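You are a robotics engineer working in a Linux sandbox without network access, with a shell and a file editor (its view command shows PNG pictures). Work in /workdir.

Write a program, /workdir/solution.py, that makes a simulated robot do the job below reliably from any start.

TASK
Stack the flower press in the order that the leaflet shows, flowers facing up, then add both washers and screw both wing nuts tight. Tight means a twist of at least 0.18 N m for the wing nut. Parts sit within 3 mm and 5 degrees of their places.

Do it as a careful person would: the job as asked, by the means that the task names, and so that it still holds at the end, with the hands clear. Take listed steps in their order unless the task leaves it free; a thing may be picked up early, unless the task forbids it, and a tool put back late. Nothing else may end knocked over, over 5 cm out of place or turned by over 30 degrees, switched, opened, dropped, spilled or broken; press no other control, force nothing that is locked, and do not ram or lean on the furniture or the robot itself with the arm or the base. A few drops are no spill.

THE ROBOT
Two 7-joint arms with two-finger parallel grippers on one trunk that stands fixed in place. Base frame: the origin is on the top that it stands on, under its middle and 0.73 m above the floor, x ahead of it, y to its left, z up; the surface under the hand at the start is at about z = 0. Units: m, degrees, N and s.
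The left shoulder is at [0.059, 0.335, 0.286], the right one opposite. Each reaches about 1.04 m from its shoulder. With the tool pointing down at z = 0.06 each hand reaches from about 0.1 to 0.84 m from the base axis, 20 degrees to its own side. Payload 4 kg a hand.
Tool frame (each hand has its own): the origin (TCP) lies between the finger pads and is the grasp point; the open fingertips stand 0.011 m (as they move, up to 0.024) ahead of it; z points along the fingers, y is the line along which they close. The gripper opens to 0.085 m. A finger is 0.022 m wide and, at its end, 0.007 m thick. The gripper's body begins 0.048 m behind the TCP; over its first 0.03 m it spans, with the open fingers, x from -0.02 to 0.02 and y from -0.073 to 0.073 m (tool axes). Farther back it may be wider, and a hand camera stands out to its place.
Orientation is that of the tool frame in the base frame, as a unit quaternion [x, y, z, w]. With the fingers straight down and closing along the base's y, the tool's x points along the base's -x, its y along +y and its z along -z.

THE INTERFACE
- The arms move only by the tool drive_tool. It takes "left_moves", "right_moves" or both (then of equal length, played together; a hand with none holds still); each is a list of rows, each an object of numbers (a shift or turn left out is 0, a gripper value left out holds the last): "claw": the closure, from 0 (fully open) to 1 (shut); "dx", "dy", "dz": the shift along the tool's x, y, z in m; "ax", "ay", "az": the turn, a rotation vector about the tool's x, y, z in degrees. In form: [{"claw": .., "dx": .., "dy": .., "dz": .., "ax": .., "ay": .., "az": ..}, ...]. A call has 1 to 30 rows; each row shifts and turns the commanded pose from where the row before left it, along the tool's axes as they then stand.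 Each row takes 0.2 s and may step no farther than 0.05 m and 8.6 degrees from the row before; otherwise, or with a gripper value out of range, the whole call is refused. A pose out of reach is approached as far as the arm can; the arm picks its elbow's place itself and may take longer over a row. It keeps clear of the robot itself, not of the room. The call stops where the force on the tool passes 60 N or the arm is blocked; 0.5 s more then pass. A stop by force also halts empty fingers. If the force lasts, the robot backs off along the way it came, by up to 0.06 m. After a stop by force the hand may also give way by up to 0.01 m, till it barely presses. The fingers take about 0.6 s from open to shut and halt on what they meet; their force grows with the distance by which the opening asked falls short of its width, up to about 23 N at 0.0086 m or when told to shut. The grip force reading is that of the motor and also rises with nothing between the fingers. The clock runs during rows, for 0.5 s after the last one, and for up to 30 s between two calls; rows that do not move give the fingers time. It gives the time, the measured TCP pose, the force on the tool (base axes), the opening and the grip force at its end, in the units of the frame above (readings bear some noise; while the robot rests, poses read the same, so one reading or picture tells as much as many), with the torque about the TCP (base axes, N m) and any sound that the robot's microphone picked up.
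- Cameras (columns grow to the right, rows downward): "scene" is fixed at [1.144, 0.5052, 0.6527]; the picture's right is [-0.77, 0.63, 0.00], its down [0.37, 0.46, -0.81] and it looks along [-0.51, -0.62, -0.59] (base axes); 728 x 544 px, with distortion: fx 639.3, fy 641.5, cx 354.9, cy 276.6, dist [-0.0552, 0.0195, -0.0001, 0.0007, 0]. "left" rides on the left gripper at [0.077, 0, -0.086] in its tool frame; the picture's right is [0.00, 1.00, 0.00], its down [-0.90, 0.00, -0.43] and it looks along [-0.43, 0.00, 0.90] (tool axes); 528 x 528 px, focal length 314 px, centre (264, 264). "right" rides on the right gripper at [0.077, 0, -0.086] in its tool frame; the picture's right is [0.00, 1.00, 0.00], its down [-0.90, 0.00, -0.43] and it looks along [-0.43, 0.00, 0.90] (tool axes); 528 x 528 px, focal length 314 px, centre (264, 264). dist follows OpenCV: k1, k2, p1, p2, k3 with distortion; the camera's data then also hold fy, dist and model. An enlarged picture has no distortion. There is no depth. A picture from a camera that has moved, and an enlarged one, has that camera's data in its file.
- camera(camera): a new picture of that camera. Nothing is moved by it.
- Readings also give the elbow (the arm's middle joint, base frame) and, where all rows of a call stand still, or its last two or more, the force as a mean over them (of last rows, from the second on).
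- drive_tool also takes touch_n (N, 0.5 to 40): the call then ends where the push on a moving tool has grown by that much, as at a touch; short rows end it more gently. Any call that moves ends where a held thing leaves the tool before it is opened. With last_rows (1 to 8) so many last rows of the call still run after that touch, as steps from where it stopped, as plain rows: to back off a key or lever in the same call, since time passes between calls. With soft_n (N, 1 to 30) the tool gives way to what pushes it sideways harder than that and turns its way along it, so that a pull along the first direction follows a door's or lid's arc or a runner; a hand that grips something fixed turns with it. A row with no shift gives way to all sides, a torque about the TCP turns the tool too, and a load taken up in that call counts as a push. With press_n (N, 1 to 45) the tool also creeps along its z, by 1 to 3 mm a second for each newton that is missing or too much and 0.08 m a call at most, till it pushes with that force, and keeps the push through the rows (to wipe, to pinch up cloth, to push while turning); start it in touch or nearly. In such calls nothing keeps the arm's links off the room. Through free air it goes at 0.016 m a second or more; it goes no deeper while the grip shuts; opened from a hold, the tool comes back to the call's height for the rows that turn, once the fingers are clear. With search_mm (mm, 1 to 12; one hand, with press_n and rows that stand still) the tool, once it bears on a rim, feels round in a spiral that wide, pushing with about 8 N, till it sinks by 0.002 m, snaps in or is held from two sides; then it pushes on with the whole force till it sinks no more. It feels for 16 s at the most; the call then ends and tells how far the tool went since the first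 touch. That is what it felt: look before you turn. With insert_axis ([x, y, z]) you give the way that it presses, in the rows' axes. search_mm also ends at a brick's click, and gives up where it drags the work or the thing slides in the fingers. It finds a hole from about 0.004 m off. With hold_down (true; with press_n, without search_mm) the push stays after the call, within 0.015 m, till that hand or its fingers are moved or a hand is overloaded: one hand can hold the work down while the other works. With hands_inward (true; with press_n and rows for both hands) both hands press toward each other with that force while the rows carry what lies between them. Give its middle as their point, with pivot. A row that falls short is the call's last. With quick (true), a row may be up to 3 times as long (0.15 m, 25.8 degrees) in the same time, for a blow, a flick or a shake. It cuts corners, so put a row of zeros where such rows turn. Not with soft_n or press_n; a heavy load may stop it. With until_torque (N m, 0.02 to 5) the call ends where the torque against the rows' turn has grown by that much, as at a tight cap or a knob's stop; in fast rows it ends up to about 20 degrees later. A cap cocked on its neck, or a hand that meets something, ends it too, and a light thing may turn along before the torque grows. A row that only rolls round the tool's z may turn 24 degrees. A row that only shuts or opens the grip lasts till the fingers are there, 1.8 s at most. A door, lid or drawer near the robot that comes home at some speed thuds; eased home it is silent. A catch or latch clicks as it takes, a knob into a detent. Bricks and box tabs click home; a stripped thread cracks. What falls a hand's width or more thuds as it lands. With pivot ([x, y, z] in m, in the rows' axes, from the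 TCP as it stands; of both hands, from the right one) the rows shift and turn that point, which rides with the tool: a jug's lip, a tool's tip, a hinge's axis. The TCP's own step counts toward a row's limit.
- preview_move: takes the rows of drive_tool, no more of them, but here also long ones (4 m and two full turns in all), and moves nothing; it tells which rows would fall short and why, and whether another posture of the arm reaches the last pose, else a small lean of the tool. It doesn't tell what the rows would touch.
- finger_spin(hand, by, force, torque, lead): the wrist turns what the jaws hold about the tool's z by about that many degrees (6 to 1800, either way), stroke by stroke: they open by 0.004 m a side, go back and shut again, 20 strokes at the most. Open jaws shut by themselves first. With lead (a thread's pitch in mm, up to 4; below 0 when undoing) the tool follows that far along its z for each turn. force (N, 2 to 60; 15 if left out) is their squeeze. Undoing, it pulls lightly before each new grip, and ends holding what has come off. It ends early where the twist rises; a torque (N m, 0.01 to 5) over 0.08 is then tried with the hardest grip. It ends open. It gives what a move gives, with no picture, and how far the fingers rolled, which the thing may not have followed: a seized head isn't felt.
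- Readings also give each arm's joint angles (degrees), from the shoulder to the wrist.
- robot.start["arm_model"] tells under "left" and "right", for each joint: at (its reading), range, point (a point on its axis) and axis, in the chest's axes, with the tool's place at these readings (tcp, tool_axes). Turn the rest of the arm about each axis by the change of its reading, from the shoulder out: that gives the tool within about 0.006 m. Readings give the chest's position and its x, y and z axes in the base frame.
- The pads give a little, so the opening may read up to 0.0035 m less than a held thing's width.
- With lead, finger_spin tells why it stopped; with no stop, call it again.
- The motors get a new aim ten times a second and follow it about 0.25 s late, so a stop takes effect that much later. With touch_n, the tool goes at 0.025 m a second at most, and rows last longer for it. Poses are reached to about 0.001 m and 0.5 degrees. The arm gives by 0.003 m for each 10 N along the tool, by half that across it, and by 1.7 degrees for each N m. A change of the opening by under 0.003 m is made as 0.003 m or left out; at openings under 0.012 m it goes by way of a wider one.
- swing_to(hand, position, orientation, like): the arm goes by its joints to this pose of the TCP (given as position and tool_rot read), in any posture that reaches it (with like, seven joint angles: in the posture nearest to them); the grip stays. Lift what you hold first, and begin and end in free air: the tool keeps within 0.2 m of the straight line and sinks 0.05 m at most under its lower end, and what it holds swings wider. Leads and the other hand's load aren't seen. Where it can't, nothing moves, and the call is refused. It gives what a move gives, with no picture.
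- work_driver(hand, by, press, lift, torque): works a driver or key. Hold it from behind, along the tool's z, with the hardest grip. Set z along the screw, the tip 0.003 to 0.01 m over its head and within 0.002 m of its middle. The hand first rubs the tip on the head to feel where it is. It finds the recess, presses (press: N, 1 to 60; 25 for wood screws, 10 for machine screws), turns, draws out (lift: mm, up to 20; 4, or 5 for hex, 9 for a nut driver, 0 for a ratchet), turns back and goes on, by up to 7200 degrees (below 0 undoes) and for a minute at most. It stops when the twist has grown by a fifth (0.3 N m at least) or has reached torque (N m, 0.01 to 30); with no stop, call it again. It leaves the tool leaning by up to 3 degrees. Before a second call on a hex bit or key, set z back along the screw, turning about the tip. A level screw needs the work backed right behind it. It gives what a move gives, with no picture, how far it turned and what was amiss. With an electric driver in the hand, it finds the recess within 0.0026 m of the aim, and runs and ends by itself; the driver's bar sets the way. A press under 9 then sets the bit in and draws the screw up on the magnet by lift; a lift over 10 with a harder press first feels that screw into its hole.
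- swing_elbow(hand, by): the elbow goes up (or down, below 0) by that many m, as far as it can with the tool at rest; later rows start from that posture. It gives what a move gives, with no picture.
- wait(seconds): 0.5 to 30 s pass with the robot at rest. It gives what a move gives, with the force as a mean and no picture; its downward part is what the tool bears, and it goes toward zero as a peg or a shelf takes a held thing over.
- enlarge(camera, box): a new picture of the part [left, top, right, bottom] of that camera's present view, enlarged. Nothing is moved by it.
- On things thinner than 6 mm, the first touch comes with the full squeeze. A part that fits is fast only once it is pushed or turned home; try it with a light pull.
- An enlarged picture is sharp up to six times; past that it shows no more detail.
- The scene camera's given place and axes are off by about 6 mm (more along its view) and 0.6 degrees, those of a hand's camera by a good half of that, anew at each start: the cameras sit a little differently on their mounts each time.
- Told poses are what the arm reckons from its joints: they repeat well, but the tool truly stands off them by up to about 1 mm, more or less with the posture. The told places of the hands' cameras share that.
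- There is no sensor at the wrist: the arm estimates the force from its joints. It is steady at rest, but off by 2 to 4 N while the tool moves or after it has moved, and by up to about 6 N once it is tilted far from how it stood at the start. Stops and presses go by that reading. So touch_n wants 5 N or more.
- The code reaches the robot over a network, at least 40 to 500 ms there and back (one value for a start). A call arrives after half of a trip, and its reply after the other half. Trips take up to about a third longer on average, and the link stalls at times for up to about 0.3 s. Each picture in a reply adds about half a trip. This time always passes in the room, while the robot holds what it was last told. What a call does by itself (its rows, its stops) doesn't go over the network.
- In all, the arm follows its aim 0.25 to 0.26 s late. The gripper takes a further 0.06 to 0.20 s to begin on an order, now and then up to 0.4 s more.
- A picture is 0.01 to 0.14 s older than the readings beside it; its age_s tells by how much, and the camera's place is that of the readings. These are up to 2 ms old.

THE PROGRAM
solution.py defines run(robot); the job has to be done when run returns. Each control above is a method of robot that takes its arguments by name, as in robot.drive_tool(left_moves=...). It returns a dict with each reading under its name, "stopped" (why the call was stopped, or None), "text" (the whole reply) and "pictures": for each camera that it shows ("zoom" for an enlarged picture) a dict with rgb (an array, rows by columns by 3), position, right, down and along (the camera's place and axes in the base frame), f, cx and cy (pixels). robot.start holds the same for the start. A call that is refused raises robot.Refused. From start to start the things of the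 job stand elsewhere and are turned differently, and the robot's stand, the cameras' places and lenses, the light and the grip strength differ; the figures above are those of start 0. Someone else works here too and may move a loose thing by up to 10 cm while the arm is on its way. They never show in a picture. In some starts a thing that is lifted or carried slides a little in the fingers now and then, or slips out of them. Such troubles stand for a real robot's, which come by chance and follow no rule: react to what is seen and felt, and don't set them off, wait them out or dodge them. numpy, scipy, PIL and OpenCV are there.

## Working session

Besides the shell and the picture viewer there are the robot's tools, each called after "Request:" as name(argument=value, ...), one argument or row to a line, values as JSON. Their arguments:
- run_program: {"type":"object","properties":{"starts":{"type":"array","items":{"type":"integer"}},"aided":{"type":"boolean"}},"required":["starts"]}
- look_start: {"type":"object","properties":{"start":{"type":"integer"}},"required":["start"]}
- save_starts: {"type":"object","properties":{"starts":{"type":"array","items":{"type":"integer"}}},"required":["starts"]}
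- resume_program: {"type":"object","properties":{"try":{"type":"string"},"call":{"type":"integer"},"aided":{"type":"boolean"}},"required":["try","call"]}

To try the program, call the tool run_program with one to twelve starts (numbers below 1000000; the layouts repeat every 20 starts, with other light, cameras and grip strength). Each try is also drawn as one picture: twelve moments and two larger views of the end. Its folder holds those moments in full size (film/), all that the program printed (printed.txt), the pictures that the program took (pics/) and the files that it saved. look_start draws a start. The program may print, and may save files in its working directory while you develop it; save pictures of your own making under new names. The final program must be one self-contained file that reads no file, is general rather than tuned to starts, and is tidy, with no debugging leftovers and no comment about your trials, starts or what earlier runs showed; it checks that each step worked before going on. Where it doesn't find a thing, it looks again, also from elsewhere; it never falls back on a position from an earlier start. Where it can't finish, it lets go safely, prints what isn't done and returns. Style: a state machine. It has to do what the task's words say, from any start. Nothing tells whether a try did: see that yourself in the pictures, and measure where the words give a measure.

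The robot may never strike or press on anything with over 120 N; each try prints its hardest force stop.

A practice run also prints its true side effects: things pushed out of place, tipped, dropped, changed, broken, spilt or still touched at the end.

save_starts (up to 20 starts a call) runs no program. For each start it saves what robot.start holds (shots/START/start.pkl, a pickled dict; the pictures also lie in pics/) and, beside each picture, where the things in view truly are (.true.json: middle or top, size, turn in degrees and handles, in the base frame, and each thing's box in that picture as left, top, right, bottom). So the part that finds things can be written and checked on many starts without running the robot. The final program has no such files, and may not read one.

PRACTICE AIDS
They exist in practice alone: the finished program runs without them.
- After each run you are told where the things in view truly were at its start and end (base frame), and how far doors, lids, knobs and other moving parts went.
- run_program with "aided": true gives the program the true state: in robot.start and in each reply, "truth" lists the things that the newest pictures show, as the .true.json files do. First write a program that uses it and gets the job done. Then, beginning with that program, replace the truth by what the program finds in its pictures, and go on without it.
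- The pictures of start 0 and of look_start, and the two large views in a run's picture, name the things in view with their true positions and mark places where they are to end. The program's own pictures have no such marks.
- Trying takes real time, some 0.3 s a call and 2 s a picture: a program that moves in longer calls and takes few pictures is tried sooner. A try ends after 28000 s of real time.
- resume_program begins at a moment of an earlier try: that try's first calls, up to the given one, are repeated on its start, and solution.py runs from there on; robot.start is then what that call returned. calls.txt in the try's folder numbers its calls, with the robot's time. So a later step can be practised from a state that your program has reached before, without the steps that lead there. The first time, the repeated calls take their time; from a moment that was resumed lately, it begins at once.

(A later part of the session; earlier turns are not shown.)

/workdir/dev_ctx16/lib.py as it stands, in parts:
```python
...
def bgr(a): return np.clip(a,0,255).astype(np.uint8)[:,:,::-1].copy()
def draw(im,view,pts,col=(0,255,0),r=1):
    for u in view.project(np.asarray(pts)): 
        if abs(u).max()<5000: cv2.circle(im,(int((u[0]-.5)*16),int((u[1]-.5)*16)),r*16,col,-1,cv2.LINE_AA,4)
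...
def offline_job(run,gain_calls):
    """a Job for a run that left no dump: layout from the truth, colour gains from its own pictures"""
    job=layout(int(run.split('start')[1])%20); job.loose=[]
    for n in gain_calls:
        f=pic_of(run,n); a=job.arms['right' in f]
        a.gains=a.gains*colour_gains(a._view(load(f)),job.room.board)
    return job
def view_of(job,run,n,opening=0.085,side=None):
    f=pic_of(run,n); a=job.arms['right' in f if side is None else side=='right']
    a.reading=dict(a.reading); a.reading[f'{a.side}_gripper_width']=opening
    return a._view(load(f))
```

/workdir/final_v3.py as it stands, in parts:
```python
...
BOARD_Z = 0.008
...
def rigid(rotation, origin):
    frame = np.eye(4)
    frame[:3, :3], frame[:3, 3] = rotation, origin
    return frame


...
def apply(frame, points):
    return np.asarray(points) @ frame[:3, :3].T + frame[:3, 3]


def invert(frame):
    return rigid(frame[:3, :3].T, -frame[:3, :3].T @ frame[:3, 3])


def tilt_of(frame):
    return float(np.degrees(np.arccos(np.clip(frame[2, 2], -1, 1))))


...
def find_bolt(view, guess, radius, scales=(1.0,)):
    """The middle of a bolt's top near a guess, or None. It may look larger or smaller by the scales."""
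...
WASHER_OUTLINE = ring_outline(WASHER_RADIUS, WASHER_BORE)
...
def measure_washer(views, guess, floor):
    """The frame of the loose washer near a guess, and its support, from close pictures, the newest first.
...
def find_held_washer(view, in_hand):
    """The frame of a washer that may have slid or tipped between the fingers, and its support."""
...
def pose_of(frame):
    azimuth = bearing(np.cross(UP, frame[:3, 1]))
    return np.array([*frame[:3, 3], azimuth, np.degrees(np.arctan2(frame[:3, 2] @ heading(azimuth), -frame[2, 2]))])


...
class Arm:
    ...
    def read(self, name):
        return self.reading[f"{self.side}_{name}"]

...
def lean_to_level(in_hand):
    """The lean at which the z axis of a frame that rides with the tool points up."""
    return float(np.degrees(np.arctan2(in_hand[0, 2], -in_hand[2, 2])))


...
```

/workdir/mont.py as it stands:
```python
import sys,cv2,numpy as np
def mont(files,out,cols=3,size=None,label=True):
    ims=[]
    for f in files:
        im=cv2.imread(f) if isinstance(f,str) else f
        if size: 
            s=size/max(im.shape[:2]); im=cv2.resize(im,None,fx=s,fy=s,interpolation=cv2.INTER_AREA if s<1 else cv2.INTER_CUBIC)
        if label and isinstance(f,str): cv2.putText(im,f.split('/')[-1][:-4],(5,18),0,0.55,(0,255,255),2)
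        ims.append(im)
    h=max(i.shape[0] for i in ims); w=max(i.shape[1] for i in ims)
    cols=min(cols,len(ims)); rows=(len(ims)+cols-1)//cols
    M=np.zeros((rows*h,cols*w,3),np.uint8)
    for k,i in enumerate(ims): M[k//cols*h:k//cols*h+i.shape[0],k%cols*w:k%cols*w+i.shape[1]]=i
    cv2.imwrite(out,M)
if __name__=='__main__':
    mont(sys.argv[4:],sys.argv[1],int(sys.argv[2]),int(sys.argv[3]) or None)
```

Request:
resume_program(
  try="055_start3005",
  call=103,
  aided=true,
)

```text
start 3005: the program ran to its end; ended at 220 s after 46 calls; force stops 0; side effects: none; picture: runs/057_start3005/film.png
truly, at the start (base frame, m): press base middle [0.485, -0.034, 0.041], turned -3.0 degrees; cardboard spacer middle [0.758, -0.119, 0.017], turned 133.0 degrees; fern blotter middle [0.316, 0.203, 0.016], turned 136.0 degrees; cardboard spacer middle [0.256, 0.143, 0.017], turned 134.0 degrees; poppy blotter middle [0.698, -0.179, 0.016], turned 133.0 degrees; cardboard spacer middle [0.638, -0.239, 0.017], turned 136.0 degrees; marigold blotter middle [0.196, 0.083, 0.016], turned 134.0 degrees; cardboard spacer middle [0.377, 0.263, 0.017], turned 133.0 degrees; lavender blotter middle [0.578, -0.299, 0.016], turned 136.0 degrees; cardboard spacer middle [0.567, 0.072, 0.017], turned 134.0 degrees; press lid middle [0.387, -0.108, 0.021], turned 135.0 degrees; washer middle [0.615, -0.071, 0.016], turned 135.0 degrees; washer middle [0.424, 0.12, 0.016], turned 135.0 degrees; wing nut middle [0.581, -0.101, 0.015], turned -123.0 degrees; wing nut middle [0.468, 0.175, 0.015], turned 20.0 degrees; flower press leaflet middle [0.35, -0.301, 0.133], turned 132.0 degrees
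truly, at the end (base frame, m): press base middle [0.485, -0.034, 0.041], turned -3.0 degrees; cardboard spacer middle [0.758, -0.119, 0.017], turned 133.0 degrees; fern blotter middle [0.474, 0.032, 0.009], turned 176.0 degrees; cardboard spacer middle [0.256, 0.143, 0.017], turned 134.0 degrees; poppy blotter middle [0.698, -0.179, 0.016], turned 133.0 degrees; cardboard spacer middle [0.638, -0.239, 0.017], turned 136.0 degrees; marigold blotter middle [0.196, 0.083, 0.016], turned 134.0 degrees; cardboard spacer middle [0.377, 0.263, 0.017], turned 133.0 degrees; lavender blotter middle [0.578, -0.299, 0.016], turned 136.0 degrees; cardboard spacer middle [0.486, -0.035, 0.024], turned 177.0 degrees; press lid middle [0.387, -0.108, 0.021], turned 135.0 degrees; washer middle [0.615, -0.071, 0.016], turned 135.0 degrees; washer middle [0.424, 0.12, 0.016], turned 135.0 degrees; wing nut middle [0.58, -0.103, 0.015], turned -123.0 degrees; wing nut middle [0.466, 0.174, 0.015], turned 20.0 degrees; blue project board middle [0.477, -0.018, 0.008], turned 135.0 degrees
    [('fern blo', [0.485, 0.03, 0.009], 175.0)]
extra 0.034 0.005 [0.4849, 0.0289, 0.033] [-1.2, 2.1, 9.2] 0.0344 
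slide {'dx': 0.005} x 4 [0.469, 0.0309, 0.0332] [5.6, -1.1, 8.2] 0.0344 
    [('fern blo', [0.47, 0.032, 0.009], 175.0)]
extra 0.034 0.01 [0.4656, 0.0305, 0.0328] [-2.9, 3.5, 22.5] 0.0349 
slide {'dx': -0.005} x 4 [0.4829, 0.0264, 0.0333] [-7.5, 1.1, 18.6] 0.0316 
    [('fern blo', [0.487, 0.028, 0.009], 175.0)]
extra 0.034 0.005 [0.4855, 0.029, 0.033] [-1.8, 1.7, 9.5] 0.0344 
slide {'dx': 0.001} x 20 [0.4688, 0.0304, 0.0331] [4.9, 0.7, 9.5] 0.0344 
    [('fern blo', [0.471, 0.029, 0.009], 175.0)]
extra 0.034 0.005 [0.4656, 0.0313, 0.0331] [-0.9, 2.2, 11.4] 0.0344 
slide {'dx': -0.02} x 1 [0.4837, 0.0278, 0.0333] [-3.1, 1.5, 9.8] 0.0344 
    [('fern blo', [0.489, 0.025, 0.009], 175.0)]
extra 0.0 0.005 [0.4853, 0.0294, 0.0338] [-0.1, 0.9, 10.3] 0.0 
slide {'dy': 0.004} x 4 [0.4871, 0.0427, 0.0341] [0.5, -3.9, 6.0] 0.0 
    [('fern blo', [0.49, 0.038, 0.009], 175.0)]
extra 0.0 0.01 [0.487, 0.0454, 0.0337] [-2.3, 4.6, 19.9] 0.0 
slide {'dy': -0.001} x 12 [0.4877, 0.0367, 0.0338] [-2.3, 10.0, 20.0] 0.0 
    [('fern blo', [0.49, 0.031, 0.009], 176.0)]
extra 0.0 0.003 [0.4854, 0.0335, 0.0339] [-2.2, 1.0, 7.4] 0.0 
slide {'dx': 0.002} x 10 [0.4675, 0.035, 0.034] [4.0, 0.0, 6.5] 0.0 
    [('fern blo', [0.474, 0.032, 0.009], 176.0)]
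```

```bash
cd /workdir && cp final_v3.py solution.py && cat > /tmp/a.py <<'E'
exec(open('dev/lib.py').read())
run='055_start3009'; job=offline_job(run,[181,262])
for n,op in ((510,0.026),(520,0.017),(529,0.007)):
    v=view_of(job,run,n,op,'left'); print(n,'tool',pose_of(v.tool))
    im=bgr(v.rgb)
    if n==510:
        fr,s=measure_washer([v],np.array([0.46,0.226,0.0166]),BOARD_Z); print(fr[:3,3],tilt_of(fr),s)
    if n==520:
        for g in ((0.474,0.043,0),(0.47,0.05,0),(0.48,0.04,0)): 
            b=find_bolt(v,np.array(g),0.012); print('bolt',b)
        ih=rigid(np.diag([1,-1,-1.]),(0,0,0.0188))
        fr,s=find_held_washer(v,ih); print('held',(invert(v.tool)@fr)[:3,3],lean_to_level(invert(v.tool)@fr),tilt_of(fr),s)
        draw(im,v,apply(fr,WASHER_OUTLINE[0])); draw(im,v,[b],(0,0,255),2)
    cv2.imwrite(f'v/t{n}.png',im)
E
python3 /tmp/a.py; python3 mont.py v/a17_3.png 2 700 v/t520.png v/t529.png
```

```text
510 tool [ 0.4591  0.2254  0.1154 50.1998 -0.3428]
[0.4589 0.23   0.0166] 0.08712279917009236 1.0
520 tool [ 0.4324  0.0321  0.1164 50.2036  0.3052]
bolt None
bolt None
bolt None
held [ 0.0011 -0.0036  0.0199] 2.395520529979204 2.295819155294053 0.7719298245614035Traceback (most recent call last):
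  File "/tmp/a.py", line 13, in <module>
    draw(im,v,apply(fr,WASHER_OUTLINE[0])); draw(im,v,[b],(0,0,255),2)
                                            ~~~~^^^^^^^^^^^^^^^^^^^^^^
  File "<string>", line 12, in draw
  File "/workdir/dev/p2_vision.py", line 29, in project
    local = apply(invert(self.frame), points)
  File "/workdir/dev/p1_geometry.py", line 107, in apply
    return np.asarray(points) @ frame[:3, :3].T + frame[:3, 3]
           ~~~~~~~~~~~~~~~~~~~^~~~~~~~~~~~~~~~~
ValueError: matmul: Input operand 1 has a mismatch in its core dimension 0, with gufunc signature (n?,k),(k,m?)->(n?,m?) (size 3 is different from 1)
[ WARN:0@0.007] global loadsave.cpp:275 findDecoder imread_('v/t520.png'): can't open/read file: check file path/integrity
Traceback (most recent call last):
  File "/workdir/mont.py", line 16, in <module>
    mont(sys.argv[4:],sys.argv[1],int(sys.argv[2]),int(sys.argv[3]) or None)
    ~~~~^^^^^^^^^^^^^^^^^^^^^^^^^^^^^^^^^^^^^^^^^^^^^^^^^^^^^^^^^^^^^^^^^^^^
  File "/workdir/mont.py", line 7, in mont
    s=size/max(im.shape[:2]); im=cv2.resize(im,None,fx=s,fy=s,interpolation=cv2.INTER_AREA if s<1 else cv2.INTER_CUBIC)
               ^^^^^^^^
AttributeError: 'NoneType' object has no attribute 'shape'
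```

View /workdir/v/a17_3.png

```text
The path /workdir/v/a17_3.png does not exist. Please provide a valid path.
```

```bash
cd /workdir && sed -i 's/for g in ((0.474,0.043,0),(0.47,0.05,0),(0.48,0.04,0)):/for g in ((0.45,0.057,0),):/' /tmp/a.py && python3 /tmp/a.py; python3 mont.py v/a17_3.png 2 700 v/t520.png v/t529.png
```

```text
510 tool [ 0.4591  0.2254  0.1154 50.1998 -0.3428]
[0.4589 0.23   0.0166] 0.08712279917009236 1.0
520 tool [ 0.4324  0.0321  0.1164 50.2036  0.3052]
bolt [0.4508 0.0568 0.074 ]
held [ 0.0011 -0.0036  0.0199] 2.395520529979204 2.295819155294053 0.7719298245614035
529 tool [ 0.4523  0.0517  0.0917 50.2136 -0.373 ]
```

View /workdir/v/a17_3.png

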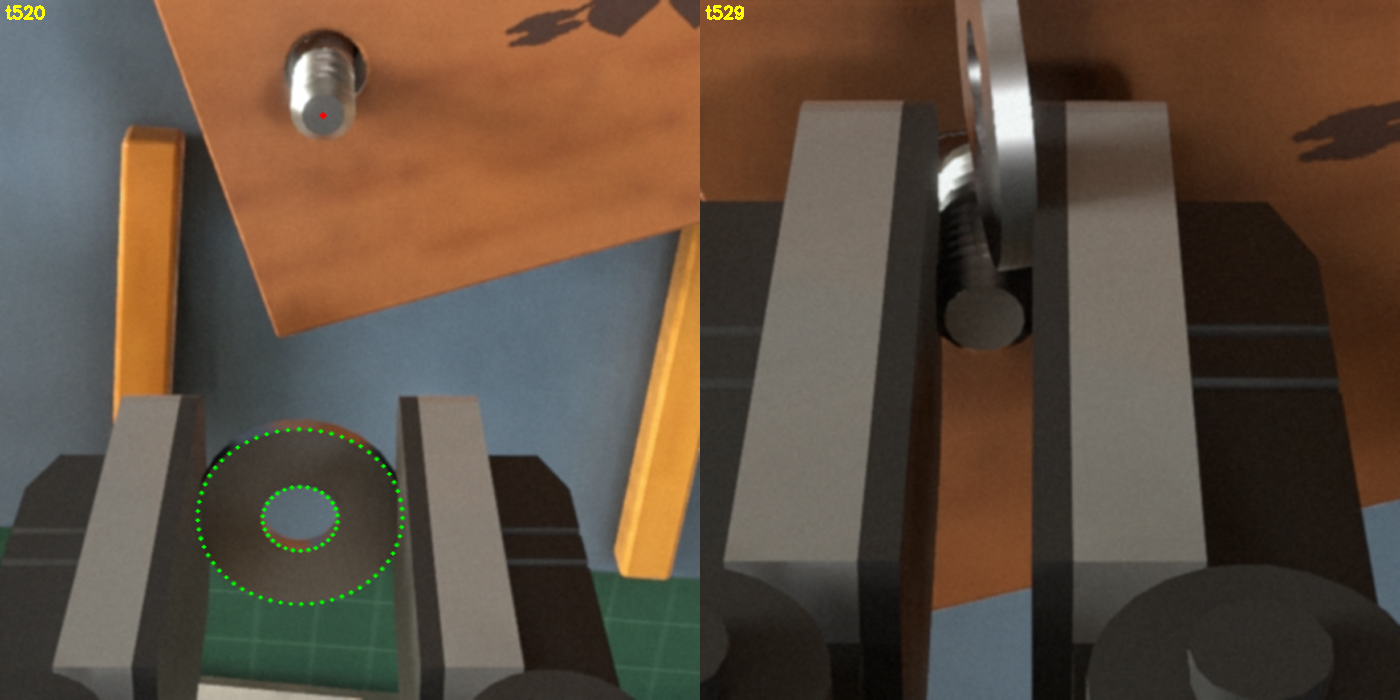

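```bash
cd /workdir && awk '/def plates_in/,/def small_parts_in/' dev/p5_job.py; awk '/def take_stock/,/def dismiss/' dev/p5_job.py; awk '/def search\(/,/def miss_at_hole/' dev/p5_job.py; awk '/def play\(/,/def move/' dev/p4_arm.py; awk '/def grasp\(/,/def lift/' dev/p4_arm.py; awk '/def choose/,/def look_over/' dev/p5_job.py; cat lg.sh sm.sh; ls dev
```

```text
    def plates_in(self, view, spot, size):
        """Loose plates; after setbacks they are sought at more heights and farther from the board."""
        levels = (0.018, 0.027) + ((0.011, 0.04, 0.055, 0.07, 0.085) if self.setbacks else ())
        reach = 0.12 if self.setbacks > 1 else 0.04
        return [plate for plate in measure_plates(view, spot, size, levels, self.room.board)
                if plate.kind != "base" and not (plate.kind == self.stacked[-1] and self.stack_overlap(plate) > 0.7)
                and plate.centre[2] > -0.008 and board_margin(self.room.board, plate.centre) > -reach]

    def small_parts_in(self, view, spot, size):
    def take_stock(self, view, spot, size):
        """Note the loose parts of the sort now wanted that a picture shows around a spot."""
        found = self.worth_a_look((self.plates_in if self.wanted in KIT else self.small_parts_in)(view, spot, size))
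        for part in found:
            part.view = view
        self.loose = found + [old for old in self.loose
                              if not any(new.kind == old.kind and gap(new.centre, old.centre) < 0.02 for new in found)]
        note('stock', stock_text(found))
        return found

    def approach(self, plan, tolerance):
        """Go over a part and look at it again; gives it as it lies now, or None if it is no longer there."""
        old = self.go(plan).part
        self.loose.remove(old)
        for part in self.take_stock(self.arm.look(), old.centre, 0.26):
            if part.kind == old.kind and gap(part.centre, old.centre) < tolerance:
                return part
        if any(gap(old.centre, miss) < 0.02 for miss in self.misses):
            self.false_leads.append(old.centre)
        self.mishap = old.centre
        self.misses.append(old.centre)
        if len(self.misses) % 3 == 0:
            raise Setback(f"the {old.kind} is not where it was seen")
        return None

    def dismiss(self, part):
    def search(self):
        """Look over the board, part by part, until the wanted part is found."""
        aside = (0.0, 0.0, -0.13, 0.1)[self.setbacks % 4]
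        mishap, self.mishap = self.mishap, None
        for look in range(0 if mishap is not None and board_margin(self.room.board, mishap) > -0.1 else 1, 4):
            if look:
                self.search_places.append(self.search_places.pop(0))
            spot = apply(self.room.board, (self.search_places[0] * (1 + 3 * abs(aside)), aside, 0)) if look else mishap
            self.take_stock(self.look_over(spot), spot, 0.5)
            if self.in_stock():
                return self.next_step
        self.false_leads.clear()
        self.vain_searches += 1
        lid = next((part for part in self.loose if part.kind == "lid"), None)
        if lid is None or self.setbacks % 3:
            raise Setback(f"no {self.wanted} is in sight")
        self.loose.append(Part(self.wanted, translated(lid.frame, -THICKNESS["lid"] * UP), under="lid"))
        return self.take_plate

    # -- states: the plates

    def stack_goals(self, kind):
        """Where a plate goes on the press, as (frame, cost); the prints are all to point one way."""
        top = self.room.stack_top + THICKNESS[kind]
        either_way = kind == "spacer" or not set(self.stacked) & set(FLOWERS)
        return [(self.room.on_press(top), 0.0), (self.room.on_press(top, 180.0), 0.0 if either_way else 2.0)]

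    def rail_goals(self, kind):
        """Free places on the rails, as (frame, cost); best are those from which the press is easily reached."""
        goals = []
        for place in self.vacated:
            plate = Part(kind, translated(place, THICKNESS[kind] * UP))
            if not any(other.kind in KIT and plate.overlap(other, 0.02)[0] > 0 for other in self.loose):
                for turn in (0.0, 180.0):
                    turned = Part(kind, plate.frame @ level_frame(0 * UP, turn))
                    goals.append((turned.frame, min(0.7 - self.best(self.stacking_plans(turned))[1], 6.0)))
        return goals

    def carrying_plans(self, plate, goals, then):
        floor = self.room.floor_under(plate.centre)
        for arm, side, lean in itertools.product(self.arms, (0, 180), LEANS):
            grip = plate_grip(plate, floor, plate.yaw + side, lean)
            for goal, cost in goals:
                laid = pose_for(invert(tool_frame(grip)) @ plate.frame, goal)
                yield Plan(arm, [over(grip), grip, moved(laid, 0.005 * UP), raised(laid, CARRY_Z)], PLATE_OPENING,
                           cost + abs(lean) / 60 + 0.1 * (lean < 0), plate, then)

    def stacking_plans(self, plate):
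        """A plate that lies on or against the press goes before others of its kind."""
        for plan in self.carrying_plans(plate, self.stack_goals(plate.kind), self.thread_plate):
            if plan.arm.mount is not None:
                viewpoints = press_viewpoints(self.room.press[:3, 3], *plan.poses[2][3:])
                plan.poses.append(viewpoints[plan.arm.ease(viewpoints, PLATE_OPENING).argmax()])
                plan.cost += 0.5 * max(1.7 - plate.score, 0.0) + abs(plate.frame[2, 1])
                plan.cost -= 5.0 * (self.stack_overlap(plate) > 0)
                yield plan

    def take_plate(self):
        """Take the next plate, or first one that lies on it; one that is far from the press is laid nearer."""
        plans = [plan for plate in self.in_stock() if not self.cover_of(plate) for plan in self.stacking_plans(plate)]
        if self.best(plans)[1] < -1.0:
            for plate in self.in_stock():
                plate = self.cover_of(plate) or plate
                goals = [(goal, cost + 1.0) for goal, cost in self.rail_goals(plate.kind)]
                plans += self.carrying_plans(plate, goals, self.put_down)
        plan = self.choose(plans)
        plate = self.approach(plan, 0.015)
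        if plate is None or self.cover_of(plate) or abs(wrap(plate.yaw - plan.part.yaw, 180)) > 15:
            return self.next_step
        arm, floor, room_at = self.arm, self.room.floor_under(plate.centre), self.ground_around(plate)
        azimuth, lean = plan.poses[1][3] + wrap(plate.yaw - plan.poses[1][3], 180), plan.poses[1][4]
        grips = [plate_grip(plate, floor, azimuth, lean, offset) for offset in (0.0, 0.012, -0.012, 0.024, -0.024)]
        clear = [grip for grip in grips if room_at(finger_prints(grip, PLATE_OPENING, PLATE_SIZE[1])).min() > 0.001]
        grip = clear[0] if clear else plate_grip(plate, floor, azimuth, lean, overhang=0.0)
        note('grip', grip, len(clear), gap(grip, grips[0]))
        arm.move(moved(grip, 0.022 * UP))
        if not arm.move(grip, touch_n=6):
            arm.move(moved(arm.pose, 0.0035 * UP))
        if abs(plate.centre[2] - THICKNESS[plate.kind] - RAIL_Z) < 0.002 and tilt_of(plate.frame) < 2.5:
            self.vacated.append(level_frame(at_height(plate.centre, RAIL_Z), plate.yaw))
        self.pick_up(plate, PLATE_SIZE[1] - 0.004, PLATE_SIZE[1] + 0.003)
        return plan.then

    def miss_at_hole(self):
    def play(self, rows, **options):
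        """Run rows; True if they all ran."""
        for first in range(0, len(rows), 30):
            try:
                self.reading = self.robot.drive_tool(**{f"{self.side}_moves": rows[first:first + 30]}, **options)
            except self.robot.Refused as refusal:
                self.aim = self.frame
                raise Setback(f"a move was refused: {refusal}") from refusal
            stop = self.reading["stopped"] or ""
            if stop:
                rep(self, 'stop')
                self.aim = self.frame
            if self.load and (self.opening < 0.0015 or "left the tool" in stop):
                kind, self.load = self.load.part.kind, None
                raise Setback(f"the {kind} slipped out of the fingers")
            if stop:
                return False
        return True

    def move(self, pose, stride=0.04, **options):
    def grasp(self, part, least, most):
        """Shut the fingers on a part and check its width."""
        self.play(self.rows_open(0.0))
        rep(self, 'grasp')
        if not least < self.opening < most:
            raise Setback(f"the fingers missed the {part.kind}")
        self.load = Load(part, invert(self.frame) @ part.frame)

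    def lift(self):
    def choose(self, plans):
        plan, _ = self.best(plans)
        if plan is None:
            raise Setback("no arm can get there")
        note('plan', plan.arm.side, plan.poses[0], _)
        return plan

    def go(self, plan):
        """Take a plan's first pose, with the other arm out of the way unless it holds the press."""
        self.arm = plan.arm
        for other in self.arms:
            if self.room.holder is None and (other is not self.arm or other.is_twisted()):
                other.park()
        self.arm.travel(plan.poses[0], None if self.arm.load else plan.opening)
        return plan

    def look_over(self, spot):
#!/bin/sh
cut -c1-170 runs/$1*/printed.txt | grep -v "^     q " | grep -v "stroke \[" | grep -v "holder \[" | grep -v "^     bear" | grep -v "^     stop"
#!/bin/sh
# short summary of a run
for d in runs/$1*/; do echo $d; grep -E "Setback|SOUND|CHEAP|Not done|stacked|Traceback|Error|> put_down|> shift|> drag|> straighten|SHORT" $d/printed.txt | cut -c1-150; tail -1 $d/times.txt; awk '{t+=$6} END{print t/60 " min"}' $d/times.txt; done
_emb.py
base.py
cheap.py
dbg.py
e1.py
e10.py
e11.py
e12.py
e2.py
e3.py
e4.py
e5.py
e6.py
e7.py
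e8.py
e9.py
ed.py
geo.py
lib.py
p1_geometry.py
p2_vision.py
p3_parts.py
p4_arm.py
p5_job.py
```

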